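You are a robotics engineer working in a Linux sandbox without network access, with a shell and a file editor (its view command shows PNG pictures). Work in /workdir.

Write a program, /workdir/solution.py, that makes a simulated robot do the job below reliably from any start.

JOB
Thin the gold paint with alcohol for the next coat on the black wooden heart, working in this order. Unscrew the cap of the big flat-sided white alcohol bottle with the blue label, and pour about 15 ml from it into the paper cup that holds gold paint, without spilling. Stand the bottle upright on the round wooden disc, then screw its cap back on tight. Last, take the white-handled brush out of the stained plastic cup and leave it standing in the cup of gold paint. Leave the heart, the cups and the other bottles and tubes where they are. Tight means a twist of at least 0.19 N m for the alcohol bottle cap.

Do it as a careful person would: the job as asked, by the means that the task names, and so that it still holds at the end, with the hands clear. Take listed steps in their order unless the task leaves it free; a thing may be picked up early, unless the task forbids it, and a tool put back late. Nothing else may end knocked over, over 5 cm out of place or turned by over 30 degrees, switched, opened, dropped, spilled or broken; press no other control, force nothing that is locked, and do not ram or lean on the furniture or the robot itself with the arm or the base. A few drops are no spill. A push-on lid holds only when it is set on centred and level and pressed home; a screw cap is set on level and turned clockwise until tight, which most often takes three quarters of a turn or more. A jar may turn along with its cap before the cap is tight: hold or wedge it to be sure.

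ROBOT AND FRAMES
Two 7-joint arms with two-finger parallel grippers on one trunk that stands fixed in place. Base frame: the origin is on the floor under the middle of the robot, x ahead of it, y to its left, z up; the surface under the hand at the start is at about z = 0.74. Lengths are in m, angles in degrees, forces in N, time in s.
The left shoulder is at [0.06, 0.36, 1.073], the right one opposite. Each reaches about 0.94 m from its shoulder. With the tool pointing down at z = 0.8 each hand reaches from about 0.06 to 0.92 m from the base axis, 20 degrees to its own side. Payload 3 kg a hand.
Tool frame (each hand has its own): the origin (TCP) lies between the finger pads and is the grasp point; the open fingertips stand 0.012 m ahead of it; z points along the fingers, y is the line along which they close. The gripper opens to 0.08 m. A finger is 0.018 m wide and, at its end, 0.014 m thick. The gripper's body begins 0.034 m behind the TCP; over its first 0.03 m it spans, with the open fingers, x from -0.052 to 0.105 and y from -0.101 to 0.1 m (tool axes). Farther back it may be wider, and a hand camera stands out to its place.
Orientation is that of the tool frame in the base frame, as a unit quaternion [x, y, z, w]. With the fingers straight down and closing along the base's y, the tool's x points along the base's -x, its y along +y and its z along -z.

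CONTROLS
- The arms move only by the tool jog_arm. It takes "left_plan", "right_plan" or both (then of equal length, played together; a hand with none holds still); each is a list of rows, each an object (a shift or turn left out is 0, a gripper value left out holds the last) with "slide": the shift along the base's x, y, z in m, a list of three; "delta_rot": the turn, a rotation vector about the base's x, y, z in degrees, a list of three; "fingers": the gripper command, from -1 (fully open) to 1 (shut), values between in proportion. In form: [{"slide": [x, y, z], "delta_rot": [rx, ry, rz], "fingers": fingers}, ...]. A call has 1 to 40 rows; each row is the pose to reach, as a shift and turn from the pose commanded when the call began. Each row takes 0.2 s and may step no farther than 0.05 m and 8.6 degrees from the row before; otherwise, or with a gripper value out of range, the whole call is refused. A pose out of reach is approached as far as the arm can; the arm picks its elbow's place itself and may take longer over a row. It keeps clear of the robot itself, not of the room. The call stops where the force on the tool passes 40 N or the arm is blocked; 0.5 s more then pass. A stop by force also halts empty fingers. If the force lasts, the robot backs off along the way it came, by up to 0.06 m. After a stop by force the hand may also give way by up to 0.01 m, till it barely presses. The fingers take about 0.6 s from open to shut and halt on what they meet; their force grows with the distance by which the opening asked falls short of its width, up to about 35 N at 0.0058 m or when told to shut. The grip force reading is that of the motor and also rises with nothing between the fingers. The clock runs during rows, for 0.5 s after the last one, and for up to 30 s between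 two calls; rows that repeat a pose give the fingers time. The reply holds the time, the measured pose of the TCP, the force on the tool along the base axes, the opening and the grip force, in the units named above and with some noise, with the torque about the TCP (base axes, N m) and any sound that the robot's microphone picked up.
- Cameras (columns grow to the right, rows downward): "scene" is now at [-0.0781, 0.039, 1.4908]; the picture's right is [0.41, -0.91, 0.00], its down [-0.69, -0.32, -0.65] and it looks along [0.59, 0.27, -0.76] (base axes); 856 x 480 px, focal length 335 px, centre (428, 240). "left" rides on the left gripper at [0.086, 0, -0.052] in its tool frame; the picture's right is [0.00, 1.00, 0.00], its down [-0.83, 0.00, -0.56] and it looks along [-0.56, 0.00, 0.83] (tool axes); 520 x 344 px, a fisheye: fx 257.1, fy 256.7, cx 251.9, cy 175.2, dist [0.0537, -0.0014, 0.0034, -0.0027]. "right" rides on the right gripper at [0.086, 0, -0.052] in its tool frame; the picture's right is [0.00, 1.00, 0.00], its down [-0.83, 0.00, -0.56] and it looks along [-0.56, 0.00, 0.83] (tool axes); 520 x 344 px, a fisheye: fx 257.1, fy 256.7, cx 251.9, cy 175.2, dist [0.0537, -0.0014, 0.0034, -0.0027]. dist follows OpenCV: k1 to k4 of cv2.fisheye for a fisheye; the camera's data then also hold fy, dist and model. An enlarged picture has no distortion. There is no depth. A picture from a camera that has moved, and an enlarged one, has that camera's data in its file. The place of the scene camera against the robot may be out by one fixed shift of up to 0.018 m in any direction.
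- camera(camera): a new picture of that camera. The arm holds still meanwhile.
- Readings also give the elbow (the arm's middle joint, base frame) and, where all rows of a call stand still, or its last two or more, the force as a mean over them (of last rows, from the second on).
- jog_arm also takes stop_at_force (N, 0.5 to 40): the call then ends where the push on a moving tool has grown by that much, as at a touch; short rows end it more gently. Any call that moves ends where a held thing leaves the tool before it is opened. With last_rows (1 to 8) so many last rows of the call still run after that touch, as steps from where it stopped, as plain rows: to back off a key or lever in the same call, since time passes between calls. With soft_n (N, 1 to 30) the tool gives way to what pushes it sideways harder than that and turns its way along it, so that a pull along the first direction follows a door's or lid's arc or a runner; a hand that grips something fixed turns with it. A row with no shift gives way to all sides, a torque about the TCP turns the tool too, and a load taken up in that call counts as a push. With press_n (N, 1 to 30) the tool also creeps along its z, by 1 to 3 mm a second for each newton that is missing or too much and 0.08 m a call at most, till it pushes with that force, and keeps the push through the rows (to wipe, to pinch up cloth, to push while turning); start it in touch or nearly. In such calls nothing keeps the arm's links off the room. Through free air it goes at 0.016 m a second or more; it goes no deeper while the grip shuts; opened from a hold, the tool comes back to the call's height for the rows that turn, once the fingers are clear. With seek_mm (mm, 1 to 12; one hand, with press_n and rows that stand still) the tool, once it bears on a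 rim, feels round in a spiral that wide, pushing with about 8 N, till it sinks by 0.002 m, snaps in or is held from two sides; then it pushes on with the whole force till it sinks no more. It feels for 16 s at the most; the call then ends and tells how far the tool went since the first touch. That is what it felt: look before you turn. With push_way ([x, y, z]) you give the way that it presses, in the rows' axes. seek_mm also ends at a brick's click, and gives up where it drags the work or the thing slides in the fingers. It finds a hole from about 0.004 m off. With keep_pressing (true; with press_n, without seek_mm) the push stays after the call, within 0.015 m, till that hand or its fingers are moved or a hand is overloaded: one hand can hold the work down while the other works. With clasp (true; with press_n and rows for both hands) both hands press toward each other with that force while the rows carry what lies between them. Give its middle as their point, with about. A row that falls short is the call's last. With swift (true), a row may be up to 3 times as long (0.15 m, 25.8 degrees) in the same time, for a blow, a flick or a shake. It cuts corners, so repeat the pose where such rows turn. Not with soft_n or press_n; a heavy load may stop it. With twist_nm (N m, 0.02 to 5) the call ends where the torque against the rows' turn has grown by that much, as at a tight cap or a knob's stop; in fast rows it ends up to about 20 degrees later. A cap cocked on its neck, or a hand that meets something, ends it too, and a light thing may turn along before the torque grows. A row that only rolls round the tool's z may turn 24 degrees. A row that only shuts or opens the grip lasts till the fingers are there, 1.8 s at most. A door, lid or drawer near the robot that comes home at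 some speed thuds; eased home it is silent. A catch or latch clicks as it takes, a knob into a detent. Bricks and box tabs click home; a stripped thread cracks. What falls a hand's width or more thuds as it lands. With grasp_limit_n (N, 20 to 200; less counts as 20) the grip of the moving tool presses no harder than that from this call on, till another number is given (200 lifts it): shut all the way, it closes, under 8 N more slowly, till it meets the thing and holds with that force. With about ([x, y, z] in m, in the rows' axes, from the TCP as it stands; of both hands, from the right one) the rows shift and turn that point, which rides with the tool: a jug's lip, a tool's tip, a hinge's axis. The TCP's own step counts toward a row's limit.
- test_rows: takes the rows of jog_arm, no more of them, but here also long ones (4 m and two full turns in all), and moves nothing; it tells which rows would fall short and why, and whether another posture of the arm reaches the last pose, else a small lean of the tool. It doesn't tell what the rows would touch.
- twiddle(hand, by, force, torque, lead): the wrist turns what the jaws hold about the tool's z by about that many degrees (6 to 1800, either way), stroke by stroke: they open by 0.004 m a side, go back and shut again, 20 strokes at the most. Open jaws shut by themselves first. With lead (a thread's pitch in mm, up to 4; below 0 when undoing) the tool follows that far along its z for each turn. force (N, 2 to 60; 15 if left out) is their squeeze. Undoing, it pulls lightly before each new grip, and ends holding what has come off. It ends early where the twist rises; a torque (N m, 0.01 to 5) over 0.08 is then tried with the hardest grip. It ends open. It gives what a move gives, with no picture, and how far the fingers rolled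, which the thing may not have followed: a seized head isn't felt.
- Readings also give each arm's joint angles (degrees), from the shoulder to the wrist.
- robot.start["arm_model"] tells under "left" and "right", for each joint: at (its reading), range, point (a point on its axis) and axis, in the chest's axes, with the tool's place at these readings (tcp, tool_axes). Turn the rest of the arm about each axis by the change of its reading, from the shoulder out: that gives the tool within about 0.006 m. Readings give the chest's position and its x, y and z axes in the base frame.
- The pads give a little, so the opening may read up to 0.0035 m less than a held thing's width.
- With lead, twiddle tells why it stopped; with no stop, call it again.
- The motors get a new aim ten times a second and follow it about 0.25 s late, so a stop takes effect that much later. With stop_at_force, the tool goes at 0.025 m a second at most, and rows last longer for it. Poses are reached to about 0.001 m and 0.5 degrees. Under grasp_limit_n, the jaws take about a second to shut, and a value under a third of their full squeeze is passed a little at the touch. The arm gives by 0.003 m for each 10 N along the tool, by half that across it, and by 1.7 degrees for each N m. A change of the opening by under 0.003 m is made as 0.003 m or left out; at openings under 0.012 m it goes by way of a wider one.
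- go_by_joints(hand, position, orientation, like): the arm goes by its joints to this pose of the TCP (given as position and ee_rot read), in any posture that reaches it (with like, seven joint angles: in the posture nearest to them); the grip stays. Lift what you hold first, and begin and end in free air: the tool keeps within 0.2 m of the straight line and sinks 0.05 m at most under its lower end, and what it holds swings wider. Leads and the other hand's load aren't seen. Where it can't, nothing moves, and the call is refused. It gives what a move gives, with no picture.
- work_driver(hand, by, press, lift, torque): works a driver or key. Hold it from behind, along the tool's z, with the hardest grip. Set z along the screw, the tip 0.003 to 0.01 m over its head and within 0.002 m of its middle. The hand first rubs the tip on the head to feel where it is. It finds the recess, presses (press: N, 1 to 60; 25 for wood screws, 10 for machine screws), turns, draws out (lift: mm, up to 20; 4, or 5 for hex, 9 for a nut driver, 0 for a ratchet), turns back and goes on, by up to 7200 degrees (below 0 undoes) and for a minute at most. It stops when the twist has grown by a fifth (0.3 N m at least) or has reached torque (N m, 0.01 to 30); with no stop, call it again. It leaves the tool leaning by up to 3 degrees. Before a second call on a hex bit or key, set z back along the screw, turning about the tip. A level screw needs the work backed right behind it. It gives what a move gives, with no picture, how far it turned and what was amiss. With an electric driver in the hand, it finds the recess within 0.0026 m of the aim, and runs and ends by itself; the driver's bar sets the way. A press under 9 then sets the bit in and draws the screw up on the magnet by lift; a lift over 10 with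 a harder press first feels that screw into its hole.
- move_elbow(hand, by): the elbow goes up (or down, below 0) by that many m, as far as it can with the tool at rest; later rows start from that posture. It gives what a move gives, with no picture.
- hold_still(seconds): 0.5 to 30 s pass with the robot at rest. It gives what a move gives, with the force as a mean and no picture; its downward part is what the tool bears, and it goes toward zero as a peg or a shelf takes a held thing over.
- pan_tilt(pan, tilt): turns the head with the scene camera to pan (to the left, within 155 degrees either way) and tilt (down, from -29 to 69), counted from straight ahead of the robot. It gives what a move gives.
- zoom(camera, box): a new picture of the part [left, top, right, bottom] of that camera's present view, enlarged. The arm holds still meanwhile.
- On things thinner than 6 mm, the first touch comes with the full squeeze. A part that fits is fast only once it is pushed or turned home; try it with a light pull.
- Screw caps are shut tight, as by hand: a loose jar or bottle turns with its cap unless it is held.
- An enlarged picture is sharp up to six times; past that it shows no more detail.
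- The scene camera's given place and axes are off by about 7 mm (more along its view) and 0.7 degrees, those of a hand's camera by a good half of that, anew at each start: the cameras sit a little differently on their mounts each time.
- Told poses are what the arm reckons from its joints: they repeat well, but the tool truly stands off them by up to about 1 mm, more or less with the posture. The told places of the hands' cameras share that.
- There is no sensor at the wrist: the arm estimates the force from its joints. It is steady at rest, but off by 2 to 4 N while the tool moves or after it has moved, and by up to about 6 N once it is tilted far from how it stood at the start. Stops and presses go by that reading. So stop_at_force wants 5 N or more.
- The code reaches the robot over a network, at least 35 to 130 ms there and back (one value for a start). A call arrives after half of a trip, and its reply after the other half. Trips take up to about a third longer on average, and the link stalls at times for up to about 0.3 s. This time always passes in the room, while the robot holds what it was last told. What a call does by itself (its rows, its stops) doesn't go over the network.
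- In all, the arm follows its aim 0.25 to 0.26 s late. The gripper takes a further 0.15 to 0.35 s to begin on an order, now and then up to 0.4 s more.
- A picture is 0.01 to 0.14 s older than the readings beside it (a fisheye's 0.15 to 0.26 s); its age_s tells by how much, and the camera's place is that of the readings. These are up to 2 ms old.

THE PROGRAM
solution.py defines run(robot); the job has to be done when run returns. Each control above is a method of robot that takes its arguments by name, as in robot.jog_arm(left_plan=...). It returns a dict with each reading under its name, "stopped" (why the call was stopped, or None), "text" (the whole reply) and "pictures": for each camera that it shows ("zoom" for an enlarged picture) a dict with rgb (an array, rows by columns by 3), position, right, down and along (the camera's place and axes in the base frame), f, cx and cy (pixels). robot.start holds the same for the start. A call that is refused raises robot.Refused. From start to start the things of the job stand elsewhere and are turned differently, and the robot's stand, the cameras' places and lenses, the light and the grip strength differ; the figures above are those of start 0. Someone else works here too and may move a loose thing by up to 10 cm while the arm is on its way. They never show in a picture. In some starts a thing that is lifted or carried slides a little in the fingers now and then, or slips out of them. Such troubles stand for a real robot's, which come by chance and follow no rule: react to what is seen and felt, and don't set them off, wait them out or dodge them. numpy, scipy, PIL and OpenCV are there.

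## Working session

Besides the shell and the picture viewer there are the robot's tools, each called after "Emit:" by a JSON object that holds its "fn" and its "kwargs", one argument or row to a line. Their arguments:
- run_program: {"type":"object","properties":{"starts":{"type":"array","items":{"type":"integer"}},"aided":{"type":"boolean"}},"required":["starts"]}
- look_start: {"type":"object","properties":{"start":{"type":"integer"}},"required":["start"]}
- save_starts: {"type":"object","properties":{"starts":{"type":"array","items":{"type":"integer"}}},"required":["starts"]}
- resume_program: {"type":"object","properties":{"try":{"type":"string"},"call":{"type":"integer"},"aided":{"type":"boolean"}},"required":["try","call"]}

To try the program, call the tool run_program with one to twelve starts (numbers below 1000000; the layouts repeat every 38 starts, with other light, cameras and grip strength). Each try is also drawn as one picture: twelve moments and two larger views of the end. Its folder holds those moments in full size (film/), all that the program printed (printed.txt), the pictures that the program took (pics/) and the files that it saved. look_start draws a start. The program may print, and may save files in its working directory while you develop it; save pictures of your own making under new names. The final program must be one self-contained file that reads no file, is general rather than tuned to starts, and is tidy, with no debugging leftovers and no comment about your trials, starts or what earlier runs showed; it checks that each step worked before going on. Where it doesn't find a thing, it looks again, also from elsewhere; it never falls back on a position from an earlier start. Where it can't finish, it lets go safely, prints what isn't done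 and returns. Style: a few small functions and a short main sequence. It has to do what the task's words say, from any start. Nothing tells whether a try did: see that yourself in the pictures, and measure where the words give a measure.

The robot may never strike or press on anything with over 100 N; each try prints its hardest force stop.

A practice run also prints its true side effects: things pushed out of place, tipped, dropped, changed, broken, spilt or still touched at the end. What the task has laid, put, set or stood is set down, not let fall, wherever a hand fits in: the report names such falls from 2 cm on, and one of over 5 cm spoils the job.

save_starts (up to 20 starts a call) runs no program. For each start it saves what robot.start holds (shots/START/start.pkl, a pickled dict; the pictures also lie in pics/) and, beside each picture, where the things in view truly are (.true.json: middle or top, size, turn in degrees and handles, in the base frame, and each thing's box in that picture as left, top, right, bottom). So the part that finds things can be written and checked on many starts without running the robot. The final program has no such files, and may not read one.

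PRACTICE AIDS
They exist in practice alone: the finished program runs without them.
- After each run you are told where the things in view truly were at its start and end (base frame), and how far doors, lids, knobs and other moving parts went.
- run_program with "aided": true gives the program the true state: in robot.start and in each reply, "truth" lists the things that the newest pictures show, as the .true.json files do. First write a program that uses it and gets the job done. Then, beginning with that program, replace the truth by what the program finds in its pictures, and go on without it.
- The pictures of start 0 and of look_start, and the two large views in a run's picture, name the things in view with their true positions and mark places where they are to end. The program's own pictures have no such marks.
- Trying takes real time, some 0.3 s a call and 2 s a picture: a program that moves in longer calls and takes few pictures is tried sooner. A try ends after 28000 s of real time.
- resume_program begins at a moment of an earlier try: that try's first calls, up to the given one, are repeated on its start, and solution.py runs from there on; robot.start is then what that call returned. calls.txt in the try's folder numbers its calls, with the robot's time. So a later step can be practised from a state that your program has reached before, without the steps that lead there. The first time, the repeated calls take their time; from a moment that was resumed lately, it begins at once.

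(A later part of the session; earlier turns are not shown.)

```bash
cd /workdir; cat src/30_room.py src/35_survey.py src/40_handling.py
```

```text
# ---------------------------------------------------------------- the map of the room

def level_grid(centre, reach, height, step=0.002):
    a = np.arange(-reach, reach + step / 2, step)
    return np.stack(np.broadcast_arrays(centre[0] + a[:, None], centre[1] + a, height), -1)


def stereo(views, step=0.002):
    """Points on the edges that three nearby views show, found by sweeping a level plane."""
    eye, flats = views[0].eye, []
    grid = level_grid(eye, 0.62, TABLE, step)
    for view in views:
        flat = np.log(view.sample(view.colour, grid) + 12).mean(2)
        clear = cv2.erode(view.sample(view.clear, grid), np.ones((11, 11)))
        flats.append((blur(flat, 0.8) - blur(flat, 3), clear))
    first, seen = flats[0]
    energy, gains = blur(first * first, 2.2), np.arange(0.3, 2.5, 0.025)
    match = np.zeros((len(gains), *first.shape), np.float32)
    for (k, gain), (view, images) in itertools.product(enumerate(gains), zip(views[1:], flats[1:])):
        base = view.eye - eye
        scale = (view.eye[2] - TABLE) / (eye[2] - TABLE + base[2] * gain)
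        x, y = base[:2] * (1 - scale * gain) / step + (1 - scale) * (len(grid) - 1) / 2
        other, clear = (cv2.warpAffine(image, np.array([[scale, 0, y], [0, scale, x]]), first.shape,
                                       flags=cv2.INTER_LINEAR | cv2.WARP_INVERSE_MAP) for image in images)
        match[k] += clear * blur(first * other, 2.2) / np.sqrt(energy * blur(other * other, 2.2) + 1e-12) / 2
    best = (match == match.max(0)).argmax(0).clip(1, len(gains) - 2)[None]
    a, b, c = (np.take_along_axis(match, best + k, 0)[0] for k in (-1, 0, 1))
    for k in range(-4, 5):
        np.put_along_axis(match, (best + k).clip(0, len(gains) - 1), -1, 0)
    gain = gains[best[0]] + 0.025 * ((c - a) / np.maximum(4 * b - 2 * a - 2 * c, 1e-6)).clip(-1, 1)
    good = (b > 0.85) & (1 - match.max(0) > 2.5 * (1 - b)) & (seen > 0.99)
    good &= (energy > 0.004 ** 2) & (first ** 2 > 0.5 * energy)
    return eye + (grid - eye)[good] / gain[good][:, None]


def sights(stations, points):
    """How many of the stations have each point (n, m, 3) in all their views."""
    return sum(np.min([view.sample(view.clear, points) for view in views], 0) for views in stations)


def agreed(stations):
    """The stereo points that another station found as well, or that no other one could see."""
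    clouds, kept = [stereo(views) for views in stations], []
    for i, cloud in enumerate(clouds):
        others = spatial.cKDTree(np.vstack(clouds[:i] + clouds[i + 1:]))
        shared = np.isfinite(others.query(cloud, [4], distance_upper_bound=0.012)[0][:, 0])
        rest = stations[:i] + stations[i + 1:]
        alone = np.concatenate([sights(rest, part[None])[0] for part in np.array_split(cloud, 9)]) < 0.5
        kept.append(cloud[shared | alone])
    return np.vstack(kept)


class Room:
    """Distance to what stands on and round the table: a height map, and shapes for the things of the job."""

    STEP = 0.006
    CELLS = level_grid([0.6, 0], 0.96, TABLE, STEP)
    UNSEEN = 1.0

    def __init__(self):
        self.things = []
        self.paper = np.zeros(self.CELLS.shape[:2], bool)
        self.set_height(np.full(self.paper.shape, self.UNSEEN))

    def index(self, points):
        return (points - self.CELLS[0, 0])[..., :3] / self.STEP

    def set_height(self, height):
        """Take this height map. Bare walls don't show in it, so the arms keep to the robot's width or near the job."""
        self.height = height
        levels = np.arange(TABLE, 1.15, self.STEP, dtype=np.float32)
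        across = self.STEP * np.array([cv2.distanceTransform(np.uint8(height <= max(level, TABLE + 0.014)), cv2.DIST_L2, 0) for level in levels])
        self.field = np.dstack([np.hypot(across[:k + 1], level - levels[:k + 1, None, None]).min(0) for k, level in enumerate(levels)])
        self.sides = {side: np.clip(max((sign * thing.place[1] + 0.7 for thing in self.things), default=0), 0.62, 0.85)
                      for side, sign in (('left', 1), ('right', -1))}

    def distance(self, points, skip=()):
        gap = ndimage.map_coordinates(self.field, np.moveaxis(self.index(points), -1, 0), order=1, mode='nearest')
        gap = np.minimum(gap, np.minimum(self.sides['left'] - points[..., 1], self.sides['right'] + points[..., 1]))
        for thing in self.things:
            if thing not in skip:
                gap = np.minimum(gap, thing.distance(points))
        return gap

    def bare(self, place):
        """Whether the table showed bare round this place, and nothing is known to stand there."""
        i, j = self.index(place)[:2].round().astype(int).clip(2, len(self.paper) - 3)
        gap = self.distance(place[None] + 0.012 * UP, [thing for thing in self.things if thing.lost])
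        return self.white[i - 2:i + 3, j - 2:j + 3].min() > 0.5 and gap[0] > 0.006

    def survey(self, stations):
        """Map what the stations show."""
        self.points = agreed(stations)
        seen = sum(views[0].sample(views[0].clear, self.CELLS) for views in stations)
        self.white = sum(views[0].sample(views[0].clear * views[0].papery(), self.CELLS) for views in stations)
        self.paper = (self.white > 0.6 * seen) & (seen > 1.5)
        self.known = (sights(stations, self.CELLS + 0.18 * UP) > 0.5) | ndimage.maximum_filter(self.paper, 21)
        self.erase(*self.things)

    def erase(self, *things):
        """Leave these things out of the height map, for their own shapes stand for them."""
        for thing in things:
            height = self.points[:, 2] - TABLE
            beneath = thing.distance(self.points - np.outer(height, UP))
            own = (beneath < np.where(height < 0.035, 0.02, 0.003)) | (thing.distance(self.points) < np.where(height > 0.09, 0.035, 0.012))
            self.points = self.points[~own]
            self.white[thing.distance(self.CELLS) < 0.02] = 1
        i, j = self.index(self.points).round().astype(int).clip(0, len(self.paper) - 1).T[:2]
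        top = np.zeros(self.paper.shape)
        np.maximum.at(top, (i, j), np.maximum(self.points[:, 2], TABLE))
        top[(self.white > 0.5) & (top == 0)] = TABLE
        nearest = ndimage.distance_transform_edt(top == 0, return_distances=False, return_indices=True)
        height = np.where(top > 0, top, ndimage.maximum_filter(top, 5)[tuple(nearest)])
        self.set_height(np.where(self.known, height, np.maximum(height, self.UNSEEN)))

    def spots(self, radius, arms, skip=(), count=90):
        """Some places on the bare table, near enough to these arms, with this much room round them."""
        places = self.CELLS[ndimage.distance_transform_edt(self.paper) * self.STEP > min(radius, 0.05)]
        for arm in arms:
            places = places[np.linalg.norm(places - arm.points[0], axis=1) < 0.94]
        return RNG.permutation(places[self.distance(places + 0.02 * UP, skip) > radius])[:count]


# ---------------------------------------------------------------- finding the things

def station(arm):
    """Three pictures from places a little apart."""
    home, views = arm.pose, [arm.picture()]
    for shift in ([-0.05, 0, 0], [0, 0.05 * arm.sign * np.sign(0.36 - arm.sign * home[1, 3]), 0]):
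        arm.move(pose(shift) @ home, speed=0.25)
        views.append(arm.picture())
    return views


def tour(arm, count=9):
    """Stations that between them show all that this arm reaches, each part several times."""
    cells = level_grid([0.64, arm.sign * 0.3], 0.44, TABLE + 0.17, 0.04).reshape(-1, 3)
    cells = cells[np.linalg.norm(cells - arm.points[0], axis=1) < 1.08]
    eyes = np.array([(x, arm.sign * y, 1.24) for x in (0.28, 0.46, 0.64, 0.8) for y in (0.1, 0.32, 0.54)])
    leans = np.vstack([np.zeros(3), ring(0.2, count=6)]) - 0.5 * UP
    tools = aimed(np.repeat(eyes, len(leans), 0), (eyes[:, None] + leans).reshape(-1, 3), range(0, 360, 45))
    scores, postures = arm.postures(tools[:, None], need=0.02, seeds=4)
    probe = arm.picture()
    shown = probe.sample(cv2.erode(probe.clear, np.ones((41, 41))), apply(probe.tool @ np.linalg.inv(tools), cells))
    shown *= np.linalg.norm(cells - (tools @ CAMERA)[:, None, :3, 3], axis=2) < 0.5
    wanted, stations = np.ones(len(cells)), []
    for _ in range(count):
        gain = shown @ wanted
        i = arm.travel(0.15 * scores + gain / gain[np.isfinite(scores)].max(), postures)
        stations.append(station(arm))
        wanted *= 1 - 0.7 * shown[i]
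        scores[np.abs(tools - tools[i]).max((1, 2)) < 0.4] -= 2
    return stations


def marks(thing, views, centre, reach, step=0.002):
    """Where the thing's level circle or oblong shows: places, strengths and the colours within."""
    radius, height, stretch = thing.circle[0], thing.circle[1] + thing.floor, np.array(thing.stretch)
    size = np.ceil((radius + np.hypot(*stretch)) / step + 3) * step
    grid = level_grid(centre, reach + size, height, step)
    total, oblique = np.zeros((*grid.shape[:2], 6), np.float32), 1.45 if len(views) > 2 else 3
    for view in views:
        weight = cv2.erode(view.sample(view.clear, grid), np.ones((5, 5)))
        weight *= (np.linalg.norm(grid - view.eye, axis=2) < oblique * (view.eye[2] - height)) / (view.eye[2] - height)
        flat = view.shades(grid)
        gx, gy = (cv2.Sobel(np.log(flat + 0.1), cv2.CV_32F, *d, scale=1 / 8) for d in ((0, 1), (1, 0)))
        power = (gx * gx + gy * gy).sum(2) + 0.015 ** 2
        slopes = [(gx * gx - gy * gy).sum(2) / power, (2 * gx * gy).sum(2) / power]
        total += weight[..., None] * np.dstack([np.ones_like(power), *slopes, flat])
    patch, strength = level_grid([0, 0], size, 0, step), 0
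    for yaw in range(0, 180, 5 if stretch.any() else 180):
        local = apply(turn(z=-yaw), patch)[..., :2]
        x, y = np.moveaxis(local - local.clip(-stretch, stretch), 2, 0)
        rim, angle = np.exp(-0.5 * ((np.hypot(x, y) - radius) / step * 1.5) ** 2), 2 * (np.arctan2(y, x) + np.radians(yaw))
        seen, a, b = (cv2.filter2D(total[..., i], -1, k * rim / rim.sum()) for i, k in enumerate((1, np.cos(angle), np.sin(angle))))
        strength = np.maximum(strength, (a + b) / (np.maximum(seen, 0) + 3))
    within = cv2.filter2D(total, -1, 1.0 * (np.linalg.norm(patch, axis=2) < 0.7 * (radius + stretch.min())))
    peaks = (strength == ndimage.maximum_filter(strength, 9)) & (strength > 0.15)
    order = np.argsort(-strength[peaks])
    return grid[peaks][order], strength[peaks][order], (within[peaks][:, 3:] / (within[peaks][:, :1] + 1e-6) + 1e-6)[order]


def find(thing, views, centre, reach):
    """Place the thing where these views show it, within reach of centre; tells how well it fits there (0: nowhere)."""
    close = reach < 0.02
    spots = [(place, strength) for place, strength, colour in zip(*marks(thing, views, centre, reach))
             if np.linalg.norm((place - centre)[:2]) < reach
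             and (close or thing.coloured(*colour) and (not thing.lost or views[0].arm.room.bare(place)))]
    results = []
    for place, strength in spots[:8]:
        if strength > 0.6 * spots[0][1]:
            shown = [view for view in views if view.sample(view.clear, place[None, None]) > 0.5]
            near = sorted(shown or views, key=lambda view: np.linalg.norm(view.eye - place))[:8]
            trial = copy.deepcopy(thing)
            share = trial.examine(near, place - UP * thing.circle[1])
            results.append((share * strength, share, near, place))
    _, share, near, place = max(results, key=lambda result: result[0], default=(0, 0, None, None))
    return thing.examine(near, place - UP * thing.circle[1]) if share > thing.least - 0.15 * close else 0


def survey(arms, things):
    """Look the table over with both hand cameras; find the things and map the rest."""
    stations, missing = [], things
    for _ in range(2):
        fresh = []
        for arm in arms:
            arm.other.park()
            fresh += tour(arm)
        stations += fresh
        calibrate([views[0] for views in fresh], arms)
        views = [view for views in fresh for view in views[:2]]
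        missing = [thing for thing in missing if not find(thing, views, np.array([0.62, 0, 0]), 0.64)]
        if not missing:
            return arms[0].room.survey(stations)
    raise Trouble(f'the {missing[0].name} is nowhere to be seen')


# ---------------------------------------------------------------- looking, picking up and putting down

def search(arm, centre, *shapes):
    """Look for a thing from above, ever farther round centre; tells in which of these shapes it is found."""
    arms = [each for each in (arm, arm.other) if each.held is None] or [arm]
    for reach, slopes, reaches in ((0.13, (65, 85), (0.3, 0.4)), (0.2, (50, 65, 80), (0.36, 0.46)), (0.45, (55, 75), (0.5,))):
        arm, (scores, ways) = max(((arm, arm.vantages(centre, slopes=slopes, reaches=reaches)) for arm in arms),
                                  key=lambda choice: choice[1][0].max())
        views, eyes = [], (arm.forward(ways[:, 0])[0] @ CAMERA)[:, :3, 3]
        while len(views) < 6 and arm.head_for(scores, ways[:, 0]) is not None:
            view = arm.picture()
            views += [view, view.enlarged(centre, reach)]
            scores[np.linalg.norm(eyes - view.eye, axis=1) < 0.12] = -np.inf
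        shares = [find(shape, views, centre, reach) for shape in shapes]
        arm.park()
        found = shapes[np.argmax(shares)]
        if max(shares):
            if not found.lost:
                arm.room.erase(found)
            return found
    raise Trouble(f'the {shapes[0].name} is nowhere to be seen')


def unmoved(thing, arm):
    """Look whether the thing is still about where it was; either way, its pose is brought up to date."""
    before, views = thing.pose, arm.look(thing)
    seen = thing.fit(views, 0.003) > 0.85 * thing.least if thing.lost else find(thing, views, thing.place, 0.012)
    if seen and np.linalg.norm(difference(before, thing.pose)[1]) < 12:
        return True
    search(arm, thing.top, thing)
    return False


def watchable(scores, vantages_for, count=3):
    """Weigh the best few ways by how well the other hand can watch them; tells their merits and that hand's vantages."""
    merits, vantages = np.full(len(scores), -np.inf), {}
    for i in ranked(scores, 60):
        if np.isfinite(merits).sum() < count:
            vantages[i] = vantages_for(i)
            merits[i] = scores[i] + 0.3 * vantages[i][0].max()
    return merits, vantages


def approach(arm, thing, paths, watched=False, merits=0, **how):
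    """Go to the start of the best of these tool paths (in the thing's frame); tells which.

    From there the thing is seen to be in place, by this hand or, if watched, by the other one."""
    for _ in range(4):
        arm.other.park()
        scores, ways = arm.postures(thing.pose @ paths, **{'skip': [thing], **how})
        scores += merits
        if watched:
            scores, vantages = watchable(scores, lambda i: arm.other.vantages(thing.top, partner=arm.bulk(ways[i])))
        i = arm.travel(scores, ways)
        if watched:
            arm.other.travel(*vantages[i])
        if unmoved(thing, arm.other if watched else arm):
            return i
    raise Trouble(f'the {thing.name} does not stay in its place')


def from_above(tools, heights=(0.06, 0)):
    """Paths that pass straight over each of these tool poses at these heights."""
    return np.stack([raised(tools, height) for height in heights], 1)


def standing(places, step=20):
    """Upright poses at these places, in all headings."""
    return np.array([pose(place) @ turn(z=yaw) for place in np.atleast_2d(places) for yaw in range(0, 360, step)])


def best_carrier(arms, thing, grips, paths, places, merits, opening):
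    """The arm that best takes the thing along one of the paths and on to one of the places, and each grip's worth for that."""
    choices = []
    for arm in arms:
        scores = arm.postures(thing.pose @ paths, 0.007, 20, skip=[thing], opening=opening)[0]
        onward = np.full(len(grips), -np.inf)
        for i in ranked(scores, 30):
            ends = arm.postures(from_above(places @ grips[i]), 0.012, 6, skip=[thing], opening=opening)[0]
            onward[i] = np.minimum(ends, merits).max()
        choices.append(((scores + onward).max(), arm, onward))
    return max(choices, key=lambda choice: choice[0])[1:]


def grasp(arm, thing, width):
    """Shut the jaws on the thing; they bring its axis to the middle between them."""
    if abs(arm.grip(0) - width + 0.0008) > 0.003:
        raise Trouble(f'the fingers miss the {thing.name}')
    arm.hold(thing)
    axis = arm.grasp[:3, 2]
    arm.grasp = turn(*np.degrees(np.cross(axis, axis * [1, 0, 1]))) @ arm.grasp
    arm.grasp[1, 3] = 0


def grasp_from_above(arm, thing, grip, width):
    """Come down to this grip (in the thing's frame), gently at last as the fingertips may meet the table, and grasp it."""
    arm.move(*from_above(thing.pose @ grip[None], (0.06, 0.01))[0], speed=0.06)
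    arm.lower(0.01)
    grasp(arm, thing, width)


def lift(arm, height):
    """Lift what the hand holds, gently at first."""
    start = arm.pose
    if arm.move(raised(start, 0.015), speed=0.02) or arm.move(raised(start, height), speed=0.08):
        raise Trouble(f'the {arm.side} hand is stopped as it lifts')


def pick_up(arms, thing, grips, width, height, places, merits):
    """Lift the thing by this height, with the hand and the grip that best take it on to one of the places; tells which arm has it."""
    paths, opening = from_above(grips, (0.06, *np.linspace(0, height, 4))), min(width + 0.021, OPEN)
    arm, onward = best_carrier(arms, thing, grips, paths, places, merits, opening)
    arm.grip(opening)
    i = approach(arm, thing, paths, merits=onward, need=0.007, seeds=30)
    grasp_from_above(arm, thing, grips[i], width)
    lift(arm, height)
    return arm


def slid(arm, *views):
    """See with its own camera, and in these views, how the held thing now sits in the hand; tells how far it has moved."""
    thing, before, views = arm.held, arm.held.pose, [arm.picture(), *views]
    starts = [raised(arm.pose @ turn(y=pivot) @ arm.grasp, -depth) for pivot in range(-15, 16, 3) for depth in np.arange(0, 0.064, 0.004)]
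    fits = []
    for start in [before, *thing.likeliest(starts, views)[:5]]:
        thing.pose = start
        fits.append((thing.fit(views, thing.play + 0.002, arm.pose) + 0.03 * (start is before), thing.pose))
    after = max(fits, key=lambda fit: fit[0])[1]
    shift = np.linalg.norm(apply(after - before, np.outer([0, thing.circle[1]], UP)), axis=1).max()
    thing.pose = after if shift > 0.004 else before
    arm.hold(thing)
    return shift if shift > 0.004 else 0.0


def set_down(arm, place, opening):
    """From above, lower what the hand holds to this pose, and let go once it bears on something."""
    thing, tool = arm.held, place @ np.linalg.inv(arm.grasp)
    arm.move(raised(tool, 0.06), raised(tool, 0.04), speed=0.06)
    if not arm.lower(0.055):
        raise Trouble(f'the {thing.name} finds nothing to stand on')
    arm.release(opening)
    thing.pose, thing.floor = place, place[2, 3]


def put_away(arm, places, opening, merits=0):
    """Carry what the hand holds to the best of these poses, set it down and draw back."""
    scores, ways = arm.postures(from_above(places @ np.linalg.inv(arm.grasp)), seeds=12, opening=opening)
    set_down(arm, places[arm.travel(scores + merits, ways)], opening)
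    withdraw(arm)


def let_go(arm):
    """Open the hand where it is, and take it out of the way."""
    arm.release(min(arm.read('opening') + 0.03, OPEN))
    if arm.clearance(arm.joints)[0] < 0.015:
        withdraw(arm)
    arm.park()


def withdraw(arm):
    """Draw the open hand back and up from what it held, and park it."""
    arm.move(raised(arm.pose @ pose(UP * -0.04), 0.03), speed=0.06)
    arm.park()
```

```bash
cd /workdir; cat src/50_open.py src/55_carry.py src/60_pour.py
```

```text
# ---------------------------------------------------------------- the bottle and its cap

CAP_SEAT = pose(UP * 0.154)       # the tight cap, in the bottle's frame
# The tool that holds the bottle by its flat sides, likewise: below the cap, or steeper for a long reach.
LOW_HOLD = pose([-0.024, 0, 0.084]) @ slant(30, False)
STEEP_HOLD = pose([-0.024, 0, 0.103]) @ slant(45, False)
FLIPS = np.array([np.eye(4), turn(z=180)])
PITCHES = (90, 70, 55, 47)        # how steeply a hand may come at the cap
CAP_WIDTH, CAP_GAP, NECK_WIDTH, BODY_WIDTH = 0.029, 0.042, 0.0228, 0.051
LEAD, THREAD = 0.003 / 360, 520   # the cap's rise for a degree, and the degrees that take it off


def cap_grips(pitches, step=15):
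    """Tool poses in the cap's frame that put the pads on its sides, the fingertips above its lower edge."""
    return np.array([turn(z=bearing) @ pose(UP * np.interp(pitch, [45, 90], [0.0122, 0.0095])) @ slant(pitch) @ pose(UP * -0.004)
                     for pitch in pitches for bearing in range(0, 360, step)])


def hold_path(hold):
    """Before the bottle, on it, and lifting it."""
    return np.array([pose([-0.06, 0, 0.035]) @ hold, hold, raised(hold, 0.08)])


def arcs(arm, bottle, place, grips, spans, **how):
    """Paths that come to the cap and turn clockwise with it (bottle's frame), their scores and their postures."""
    turns = np.array([[CAP_SEAT @ turn(z=-angle) @ grip for angle in np.linspace(0, span, 5)] for span in spans for grip in grips])
    paths = np.concatenate([turns[:, :1] @ pose(UP * -0.07), raised(turns[:, :1], 0.03), turns, raised(turns[:, -1:], 0.04)], 1)
    scores, ways = arm.postures(place @ paths, skip=[bottle], opening=CAP_GAP, load=NO_LOAD, **how)
    return paths, scores + np.repeat(spans, len(grips)) / 300 + 0.2 * (-paths[:, 0, 2, 2]), ways


def coming(holder, way):
    """Balls that cover the steadying arm as it waits, before the bottle and on it."""
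    return holder.bulk(np.vstack([holder.parked, way[:2]]), opening=OPEN, load=NO_LOAD)


def teamwork(holder, bottle, places, pitches=PITCHES, need=0.012, seeds=6):
    """For the bottle in each pose, how well this arm steadies it while the other turns its cap, and in what postures."""
    scores, ways = holder.postures(places[:, None] @ hold_path(LOW_HOLD), need, seeds,
                                   skip=[bottle], partner=holder.other.rest, opening=OPEN, load=NO_LOAD)
    merits = np.full(len(places), -np.inf)
    for i in ranked(scores + RNG.uniform(0, 1, len(scores)), 80):
        turning = arcs(holder.other, bottle, places[i], cap_grips(pitches, 30), [40], need=need, seeds=seeds,
                       partner=coming(holder, ways[i]))[1]
        merits[i] = min(scores[i], turning.max())
    return merits, ways


def fetch(arms, bottle, places, merits):
    """Carry the bottle by its cap or its neck to the best of these poses that a hand can give it."""
    places, merits = (places[:, None] @ FLIPS).reshape(-1, 4, 4), np.repeat(merits, 2)
    seat, width = (CAP_SEAT, CAP_WIDTH) if bottle.capped else (raised(CAP_SEAT, -0.003), NECK_WIDTH)
    arm = pick_up(arms, bottle, seat @ cap_grips((90, 65, 50, 38)), width, 0.2, places, merits)
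    put_away(arm, places, 0.05, merits)


def best_team(holders, bottle, pitches=PITCHES, need=0.007):
    """For the bottle where it stands: the best arm to steady it, the bottle's pose for that and the postures; or None."""
    places = np.tile(bottle.pose @ FLIPS, (5, 1, 1))
    plans = [teamwork(holder, bottle, places, pitches, need, 12) for holder in holders]
    merits = np.array([plan[0] for plan in plans])
    k, i = np.unravel_index(merits.argmax(), merits.shape)
    return (holders[k], places[i], plans[k][1][i]) if np.isfinite(merits[k, i]) else None


def expect(bottle, arm):
    if not unmoved(bottle, arm):
        raise Trouble('the bottle has been moved')


def over_cap(arm, bottle, pitches, **how):
    """Bring the hand before the bottle's top, see that the bottle is there, and tell the arc to turn the cap through."""
    paths, *choices = arcs(arm, bottle, bottle.pose, cap_grips(pitches), (40, 80, 120), need=0.005, seeds=30, **how)
    arc = paths[arm.travel(*choices)]
    expect(bottle, arm)
    return arc


def steady(holder, place, way, bottle, pitches=PITCHES):
    """Bring the other hand over the standing bottle, and grip its body if there is still a way to it; tells that hand's arc."""
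    bottle.pose = place
    holder.park()
    holder.grip(OPEN)
    arc = over_cap(holder.other, bottle, pitches, partner=coming(holder, way))
    if holder.head_for(np.zeros(1), way[:1]) is not None:
        expect(bottle, holder.other)
        holder.move(*bottle.pose @ hold_path(LOW_HOLD)[:2], speed=0.06)
        grasp(holder, bottle, BODY_WIDTH)
        bottle.fit(holder.other.look(bottle), 0.004)
        holder.hold(bottle)
    return arc


def press(arm, force):
    """Bear down on what the hand grips with this force; tells the options that keep that up in a move."""
    options = {'press_n': force, 'push_way': [0, 0, -1]}
    arm.move(*[arm.pose] * 8, **options)
    return options


def twist(arm, bottle, angle, pressed, **options):
    """Grip the cap and turn it along its thread; pressed down, a bottle that no hand steadies does not turn with it."""
    if abs(arm.grip(0) - CAP_WIDTH) > 0.004:
        raise Trouble('the fingers miss the cap')
    turns = [pose(bottle.place + UP * LEAD * a) @ turn(z=a) @ pose(-bottle.place) @ arm.pose for a in np.linspace(0, angle, 5)[1:]]
    arm.move(*turns, **options, **(press(arm, 27) if pressed else {}))
    if pressed:
        press(arm, 4)


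def comes_off(arm, bottle, cap):
    """Pull lightly at the gripped cap; tells whether it comes away, and without the bottle."""
    seat, stand = arm.pose, bottle.pose
    cap.pose = raised(stand @ CAP_SEAT, LEAD * THREAD)
    arm.hold(cap)
    free = not arm.move(raised(seat, 0.02), speed=0.01, stop_at_force=9)
    if free and arm.other.held is not bottle:
        bottle.capped = False
        free = bottle.likeliest([stand, raised(stand, 0.02)], [arm.picture()])[0] is stand
    bottle.pose, bottle.capped, bottle.wound = stand, not free, 0
    if not free:
        arm.move(seat, speed=0.02)
    return free


def unscrew(arm, bottle, cap, arc):
    """Turn the cap stroke by stroke, till it comes off."""
    span = -difference(arc[2], arc[-2])[1][2]
    arm.grip(CAP_GAP)
    arm.move(*bottle.pose @ arc[:2], speed=0.06)
    for turned in np.arange(0, 2 * THREAD, span):
        arm.move(*raised(bottle.pose, LEAD * min(turned, THREAD)) @ arc[2:-1], speed=0.05, spin=40)
        twist(arm, bottle, span, arm.other.held is not bottle, spin=30)
        if turned + span > THREAD + 30 and comes_off(arm, bottle, cap):
            return lift(arm, 0.03)
        arm.release(CAP_GAP)
    raise Trouble('the cap does not come off')


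def cappers(arms, bottle, place):
    """The arms, each with a pitch, that can turn the cap of a bottle in this pose."""
    return [(arm, pitch) for pitch in PITCHES for arm in arms
            if arcs(arm, bottle, place, cap_grips([pitch]), [40], need=0.007, seeds=30, partner=arm.other.rest)[1].max() > -np.inf]


def picking(arm, pitch, cap, spots):
    """Whether this arm can pick the cap up from each of these spots."""
    paths = from_above((standing(spots, 360)[:, None] @ cap_grips([pitch], 15 if pitch < 60 else 30)).reshape(-1, 4, 4))
    scores = arm.postures(paths, 0.008, 4 + 30 // len(spots), skip=[cap], opening=0.05, load=NO_LOAD, partner=arm.other.rest)[0]
    return np.isfinite(scores).reshape(len(spots), -1).any(1)


def lay_down(arm, cap, users):
    """Put the cap on the table, clear of other things, where most of the users (arm and pitch) can pick it up.

    Failing that, it goes where the other arm can take it over."""
    room = arm.room
    spots = np.vstack([room.spots(0.045, [arm], count=70), room.spots(0.045, [arm, arm.other], count=30)])
    served = sum(picking(*user, cap, spots) for user in users) / max(len(users), 1)
    merits = 4 * (served > 0) + served + np.minimum(room.distance(spots + 0.003 * UP), 0.15) / 0.3
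    if not any(user is arm for user, _ in users):
        merits += 2 * picking(arm.other, PITCHES[1], cap, spots)
    put_away(arm, standing(spots, 30), 0.05, np.repeat(merits, 12))
    room.things.append(cap)


def open_bottle(arms, bottle, cap, cup, disc):
    """Bring the bottle to where both hands can work on it, and take its cap off."""
    for fetched in range(4):
        if not bottle.capped:
            return None
        team = best_team(arms, bottle, need=0.007 if fetched else 0.015)
        if team:
            holder = team[0]
            unscrew(holder.other, bottle, cap, steady(*team, bottle))
            let_go(holder)
            return lay_down(holder.other, cap, cappers(arms, bottle, raised(disc.pose, 0.006)))
        pourer, hold = choose_pourer(arms, bottle, cup, disc)
        places = standing(pourer.room.spots(0.06, arms, [bottle]))
        merits = np.max([teamwork(arm, bottle, places)[0] for arm in arms], 0) + 0.3 * (reach(pourer, hold, bottle, places) > 0.5)
        merits = np.maximum(merits, RNG.uniform(-2, -1, len(merits)))
        chosen = np.append(ranked(merits, 24), ranked(-merits, 16))
        fetch(arms, bottle, places[chosen], merits[chosen])
    raise Trouble('the bottle does not get to a place where it can be opened')


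# ---------------------------------------------------------------- carrying the open bottle

def reach(arm, hold, bottle, places):
    """How well this arm takes the bottle in this hold, from either end, were it standing in each of these poses."""
    paths = (places[:, None] @ FLIPS).reshape(-1, 1, 4, 4) @ hold_path(hold)
    scores = arm.postures(paths, 0.011, skip=[bottle], opening=OPEN, load=NO_LOAD, partner=arm.other.rest)[0]
    return scores.reshape(-1, 2).max(1)


def check_hold(arm, *views):
    """See that the fingers still have the bottle well below its shoulder; tells how far it has slid."""
    shift = slid(arm, *views)
    x, _, z = np.linalg.inv(arm.grasp)[:3, 3]
    if z > 0.114 or x < -0.031:
        raise Trouble('the bottle is sliding out of the fingers')
    return shift


def take(arm, hold, bottle):
    """Grip the standing bottle's body and lift it, while the other hand watches."""
    arm.grip(OPEN)
    i = approach(arm, bottle, FLIPS[:, None] @ hold_path(hold), watched=True, need=0.006, seeds=60)
    bottle.pose = bottle.pose @ FLIPS[i]
    arm.move(*bottle.pose @ hold_path(hold)[:2], speed=0.06)
    grasp(arm, bottle, BODY_WIDTH)
    lift(arm, 0.08)
    check_hold(arm, *arm.other.look(bottle))
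    arm.other.park()


def shift_for(pourer, hold, bottle):
    """Stand the bottle where this arm can take it in this hold; if no hand gets at its body, it goes by its neck."""
    arms = [pourer, pourer.other]
    places = standing(pourer.room.spots(0.06, arms, [bottle], 40))
    merits = reach(pourer, hold, bottle, places)
    options = list(itertools.product(arms, (LOW_HOLD, STEEP_HOLD)))
    scores = [min(reach(*option, bottle, bottle.pose[None])[0], np.minimum(merits, reach(*option, bottle, places)).max())
              for option in options]
    if max(scores) > -np.inf:
        carrier, grip = options[np.argmax(scores)]
        take(carrier, grip, bottle)
        put_away(carrier, places, OPEN, merits)
    else:
        chosen = np.argsort(-merits)[:40]
        fetch(arms, bottle, places[chosen], merits[chosen])


def take_up(pourer, hold, bottle):
    """Get the bottle into the pourer's hand; where that can't reach it, it is first stood elsewhere."""
    if not np.isfinite(reach(pourer, hold, bottle, bottle.pose[None])[0]):
        shift_for(pourer, hold, bottle)
    take(pourer, hold, bottle)
    return pourer


def stand_on_disc(arms, bottle, cup, disc):
    """Stand the bottle on the disc, turned so that both hands can work on it if they can at all."""
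    arm = next((arm for arm in arms if arm.held is bottle), None) or take_up(*choose_pourer(arms, bottle, cup, disc), bottle)
    places = standing(UP * 0.006, 15)
    team = np.max([teamwork(holder, bottle, disc.pose @ places)[0] for holder in arms], 0)
    merits = np.maximum(np.maximum(team, np.roll(team, len(team) // 2)), -1)
    i = approach(arm, disc, from_above(places @ np.linalg.inv(arm.grasp), (0.09, 0)), True, merits, opening=OPEN, seeds=40)
    slid(arm, *arm.other.look(bottle))
    set_down(arm, disc.pose @ places[i], OPEN)
    withdraw(arm)
    unmoved(bottle, arm.other)
    if not disc.bears(bottle):
        raise Trouble('the bottle is not on the disc')


# ---------------------------------------------------------------- pouring

DOSE, PORTION = 15.0, 5.5         # ml to pour, in all and at the most at a time
TILTS = np.arange(0, 101, 10)
HIGHEST = 0.14                    # from higher above the rim the stream scatters too far
FIRST_TILT, PAUSE = 65, 8         # the tilt from which it may run, and how far the bottle tips back between portions


def spout(bearing, height):
    """Where the lip has to be, from the middle of the cup's mouth, to pour toward this bearing from this height."""
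    throw, angle = 0.047 * np.sqrt(height), np.radians(bearing)
    return np.stack(np.broadcast_arrays(-throw * np.cos(angle), -throw * np.sin(angle), height), -1)


def tipped(tilt, bearing, edge):
    """The bottle as it tips toward bearing over this edge of its mouth, in the frame of the spot that it pours from."""
    back = np.interp(tilt, [0, 30], [0.075, 0])
    return turn(z=bearing) @ pose([-back, 0, 0]) @ turn(y=tilt) @ pose([-0.011, 0, -0.166]) @ turn(z=edge)


def tippings(arm, grasp, bottle, cup):
    """Ways to tip the bottle over the cup, each as low as the room allows.

    Tells their bearings, edges and the lip's heights, then their scores and postures."""
    sides = np.array(list(itertools.product(range(0, 360, 10), (0, -35, 35, -60, 60))))
    tools = pose(cup.top) @ np.array([[tipped(tilt, *side) for tilt in TILTS] for side in sides]) @ np.linalg.inv(grasp)
    load = bottle.carried(grasp)
    balls = np.vstack([HAND + [0, 0, 0, 0.004], load])
    centres, heights = apply(tools, balls[:, :3]), np.full(tools.shape[:2], 0.03)
    low = np.ones(heights.shape, bool)
    for _ in range(60):
        points = centres[low] + spout(sides[:, :1], heights)[low][:, None]
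        low[low] = (np.minimum(arm.room.distance(points, [bottle]), points[..., 2] - TABLE) - balls[:, 3]).min(1) < 0.007
        heights += 0.004 * low
    heights = np.maximum.accumulate(heights[:, ::-1], 1)[:, ::-1]
    tools[..., :3, 3] += spout(sides[:, :1], heights)
    scores, ways = arm.postures(tools, 0.006, opening=BODY_WIDTH, load=load, skip=[bottle], partner=arm.other.rest)
    scores[heights[:, -2] > HIGHEST] = -np.inf
    return np.column_stack([sides, heights]), scores - 30 * heights[:, 6:].mean(1) - np.abs(sides[:, 1]) / 200, ways


def watched_tippings(arm, grasp, bottle, cup):
    """Such plans and their postures, their merits if the other hand is to look into the cup meanwhile, and its vantages."""
    plans, scores, ways = tippings(arm, grasp, bottle, cup)
    sides = np.arange(-96, 97, 16)

    def vantages_for(i):
        partner = arm.bulk(ways[i], opening=BODY_WIDTH, load=bottle.carried(grasp))
        merits, postures = arm.other.vantages(cup.top, plans[i, 0] + sides, (52, 60), partner=partner)
        return merits - np.repeat(np.abs(sides) < 30, len(merits) // len(sides)), postures
    return plans, ways, *watchable(scores, vantages_for, 5)


def choose_pourer(arms, bottle, cup, disc):
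    """The arm and the hold that do best at pouring and at standing the bottle on the disc."""
    def merit(option):
        onward = reach(*option, bottle, standing(disc.top, 30)).max() + 0.5 * np.isfinite(reach(*option, bottle, bottle.pose[None])[0])
        return onward + (watched_tippings(option[0], np.linalg.inv(option[1]), bottle, cup)[2].max() if onward > -np.inf else 0)
    return max(itertools.product(arms, (LOW_HOLD, STEEP_HOLD)), key=merit)


def over_cup(arm, bottle, cup):
    """Bring the bottle before the cup and the other hand to where it looks into it; tells the way to tip it."""
    for _ in range(4):
        arm.other.park()
        plans, ways, merits, vantages = watched_tippings(arm, arm.grasp, bottle, cup)
        i = arm.travel(merits, ways)
        arm.other.travel(*vantages[i])
        if unmoved(cup, arm.other) and check_hold(arm, *arm.other.look(bottle)) < 0.008:
            return plans[i]
    raise Trouble('the cup or the bottle does not stay in its place')


def tip(arm, cup, plan, *tilts, spin=20):
    """Tip the held bottle over the cup through these tilts."""
    bottles = [pose(cup.top + spout(plan[0], np.interp(tilt, TILTS, plan[2:]))) @ tipped(tilt, *plan[:2]) for tilt in tilts]
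    if arm.move(*bottles @ np.linalg.inv(arm.grasp), spin=spin):
        raise Trouble('the bottle is stopped as it tips')


class Flow:
    """Many guesses at the tilt at which the bottle overflows, and at how much has run out of it."""

    def __init__(self, poured, count=6000):
        self.onset = RNG.uniform(FIRST_TILT, TILTS[-1], count)
        self.poured = RNG.normal(poured, self.noise(poured) * (poured > 0), count).clip(0)
        self.measured = poured

    @staticmethod
    def noise(poured):
        """How far off a reading may be; a surface that has been poured on is less even."""
        return np.minimum(0.5 + 0.3 * poured, 1.7)

    def portion(self, tilt):
        """What runs out over a weir as small as the mouth during one brief tip."""
        return 1.1 * np.maximum(tilt - self.onset - self.poured / 11, 0) ** 1.5

    def missing(self):
        return DOSE - max(np.median(self.poured), self.measured - 1)

    def next_tilt(self):
        """The largest tilt that neither passes the dose nor risks a gush."""
        tilts = np.arange(FIRST_TILT - 5, TILTS[-1], 0.1)
        portions = self.portion(tilts[:, None])
        return tilts[(portions.mean(1) < self.missing()) & (np.percentile(portions, 99, axis=1) < PORTION)].max()

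    def doubt(self, degrees):
        self.onset = RNG.normal(self.onset, degrees)

    def update(self, tilt, measured):
        """Keep the guesses that agree with what is measured after a tip to this tilt."""
        poured = self.poured + self.portion(tilt) * RNG.lognormal(0, 0.2, len(self.onset))
        weights = (1 + ((measured - poured) / self.noise(poured)) ** 2 / 4) ** -2.5 / self.noise(poured)
        kept = RNG.choice(len(poured), len(poured), p=weights / weights.sum())
        self.onset, self.poured, self.measured = self.onset[kept], poured[kept], measured
        self.doubt(0.15)


def dose(arm, bottle, cup, plan):
    """Tip the bottle briefly, ever a little farther, and measure the cup at rest after each time."""
    view = arm.other.picture()
    content = cup.content(view)
    cup.paint = cup.paint or content
    flow = Flow(max(content - cup.paint, 0))
    tip(arm, cup, plan, *TILTS[TILTS < FIRST_TILT - PAUSE], FIRST_TILT - PAUSE)
    for _ in range(40):
        if flow.missing() < 1:
            return
        shift = check_hold(arm, view.enlarged(bottle.pose[:3] @ [0, 0, 0.11, 1], 0.08))
        if shift > 0.015:
            raise Trouble('the bottle has slid too far to go on pouring')
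        flow.doubt(200 * shift)
        tilt = flow.next_tilt()
        tip(arm, cup, plan, *[tilt] * 4, tilt - PAUSE, spin=12)
        arm.call('hold_still', seconds=5)
        flow.update(tilt, cup.content(view) - cup.paint)
    raise Trouble('too little runs out of the bottle')


def pour(arms, bottle, cup, disc):
    """Pour the dose into the cup, and bring the bottle upright again."""
    arm = take_up(*choose_pourer(arms, bottle, cup, disc), bottle)
    plan = over_cup(arm, bottle, cup)
    try:
        dose(arm, bottle, cup, plan)
    finally:
        if arm.held:
            tip(arm, cup, plan, *TILTS[np.cos(np.radians(TILTS)) > bottle.pose[2, 2] - 0.01][::-1])
```

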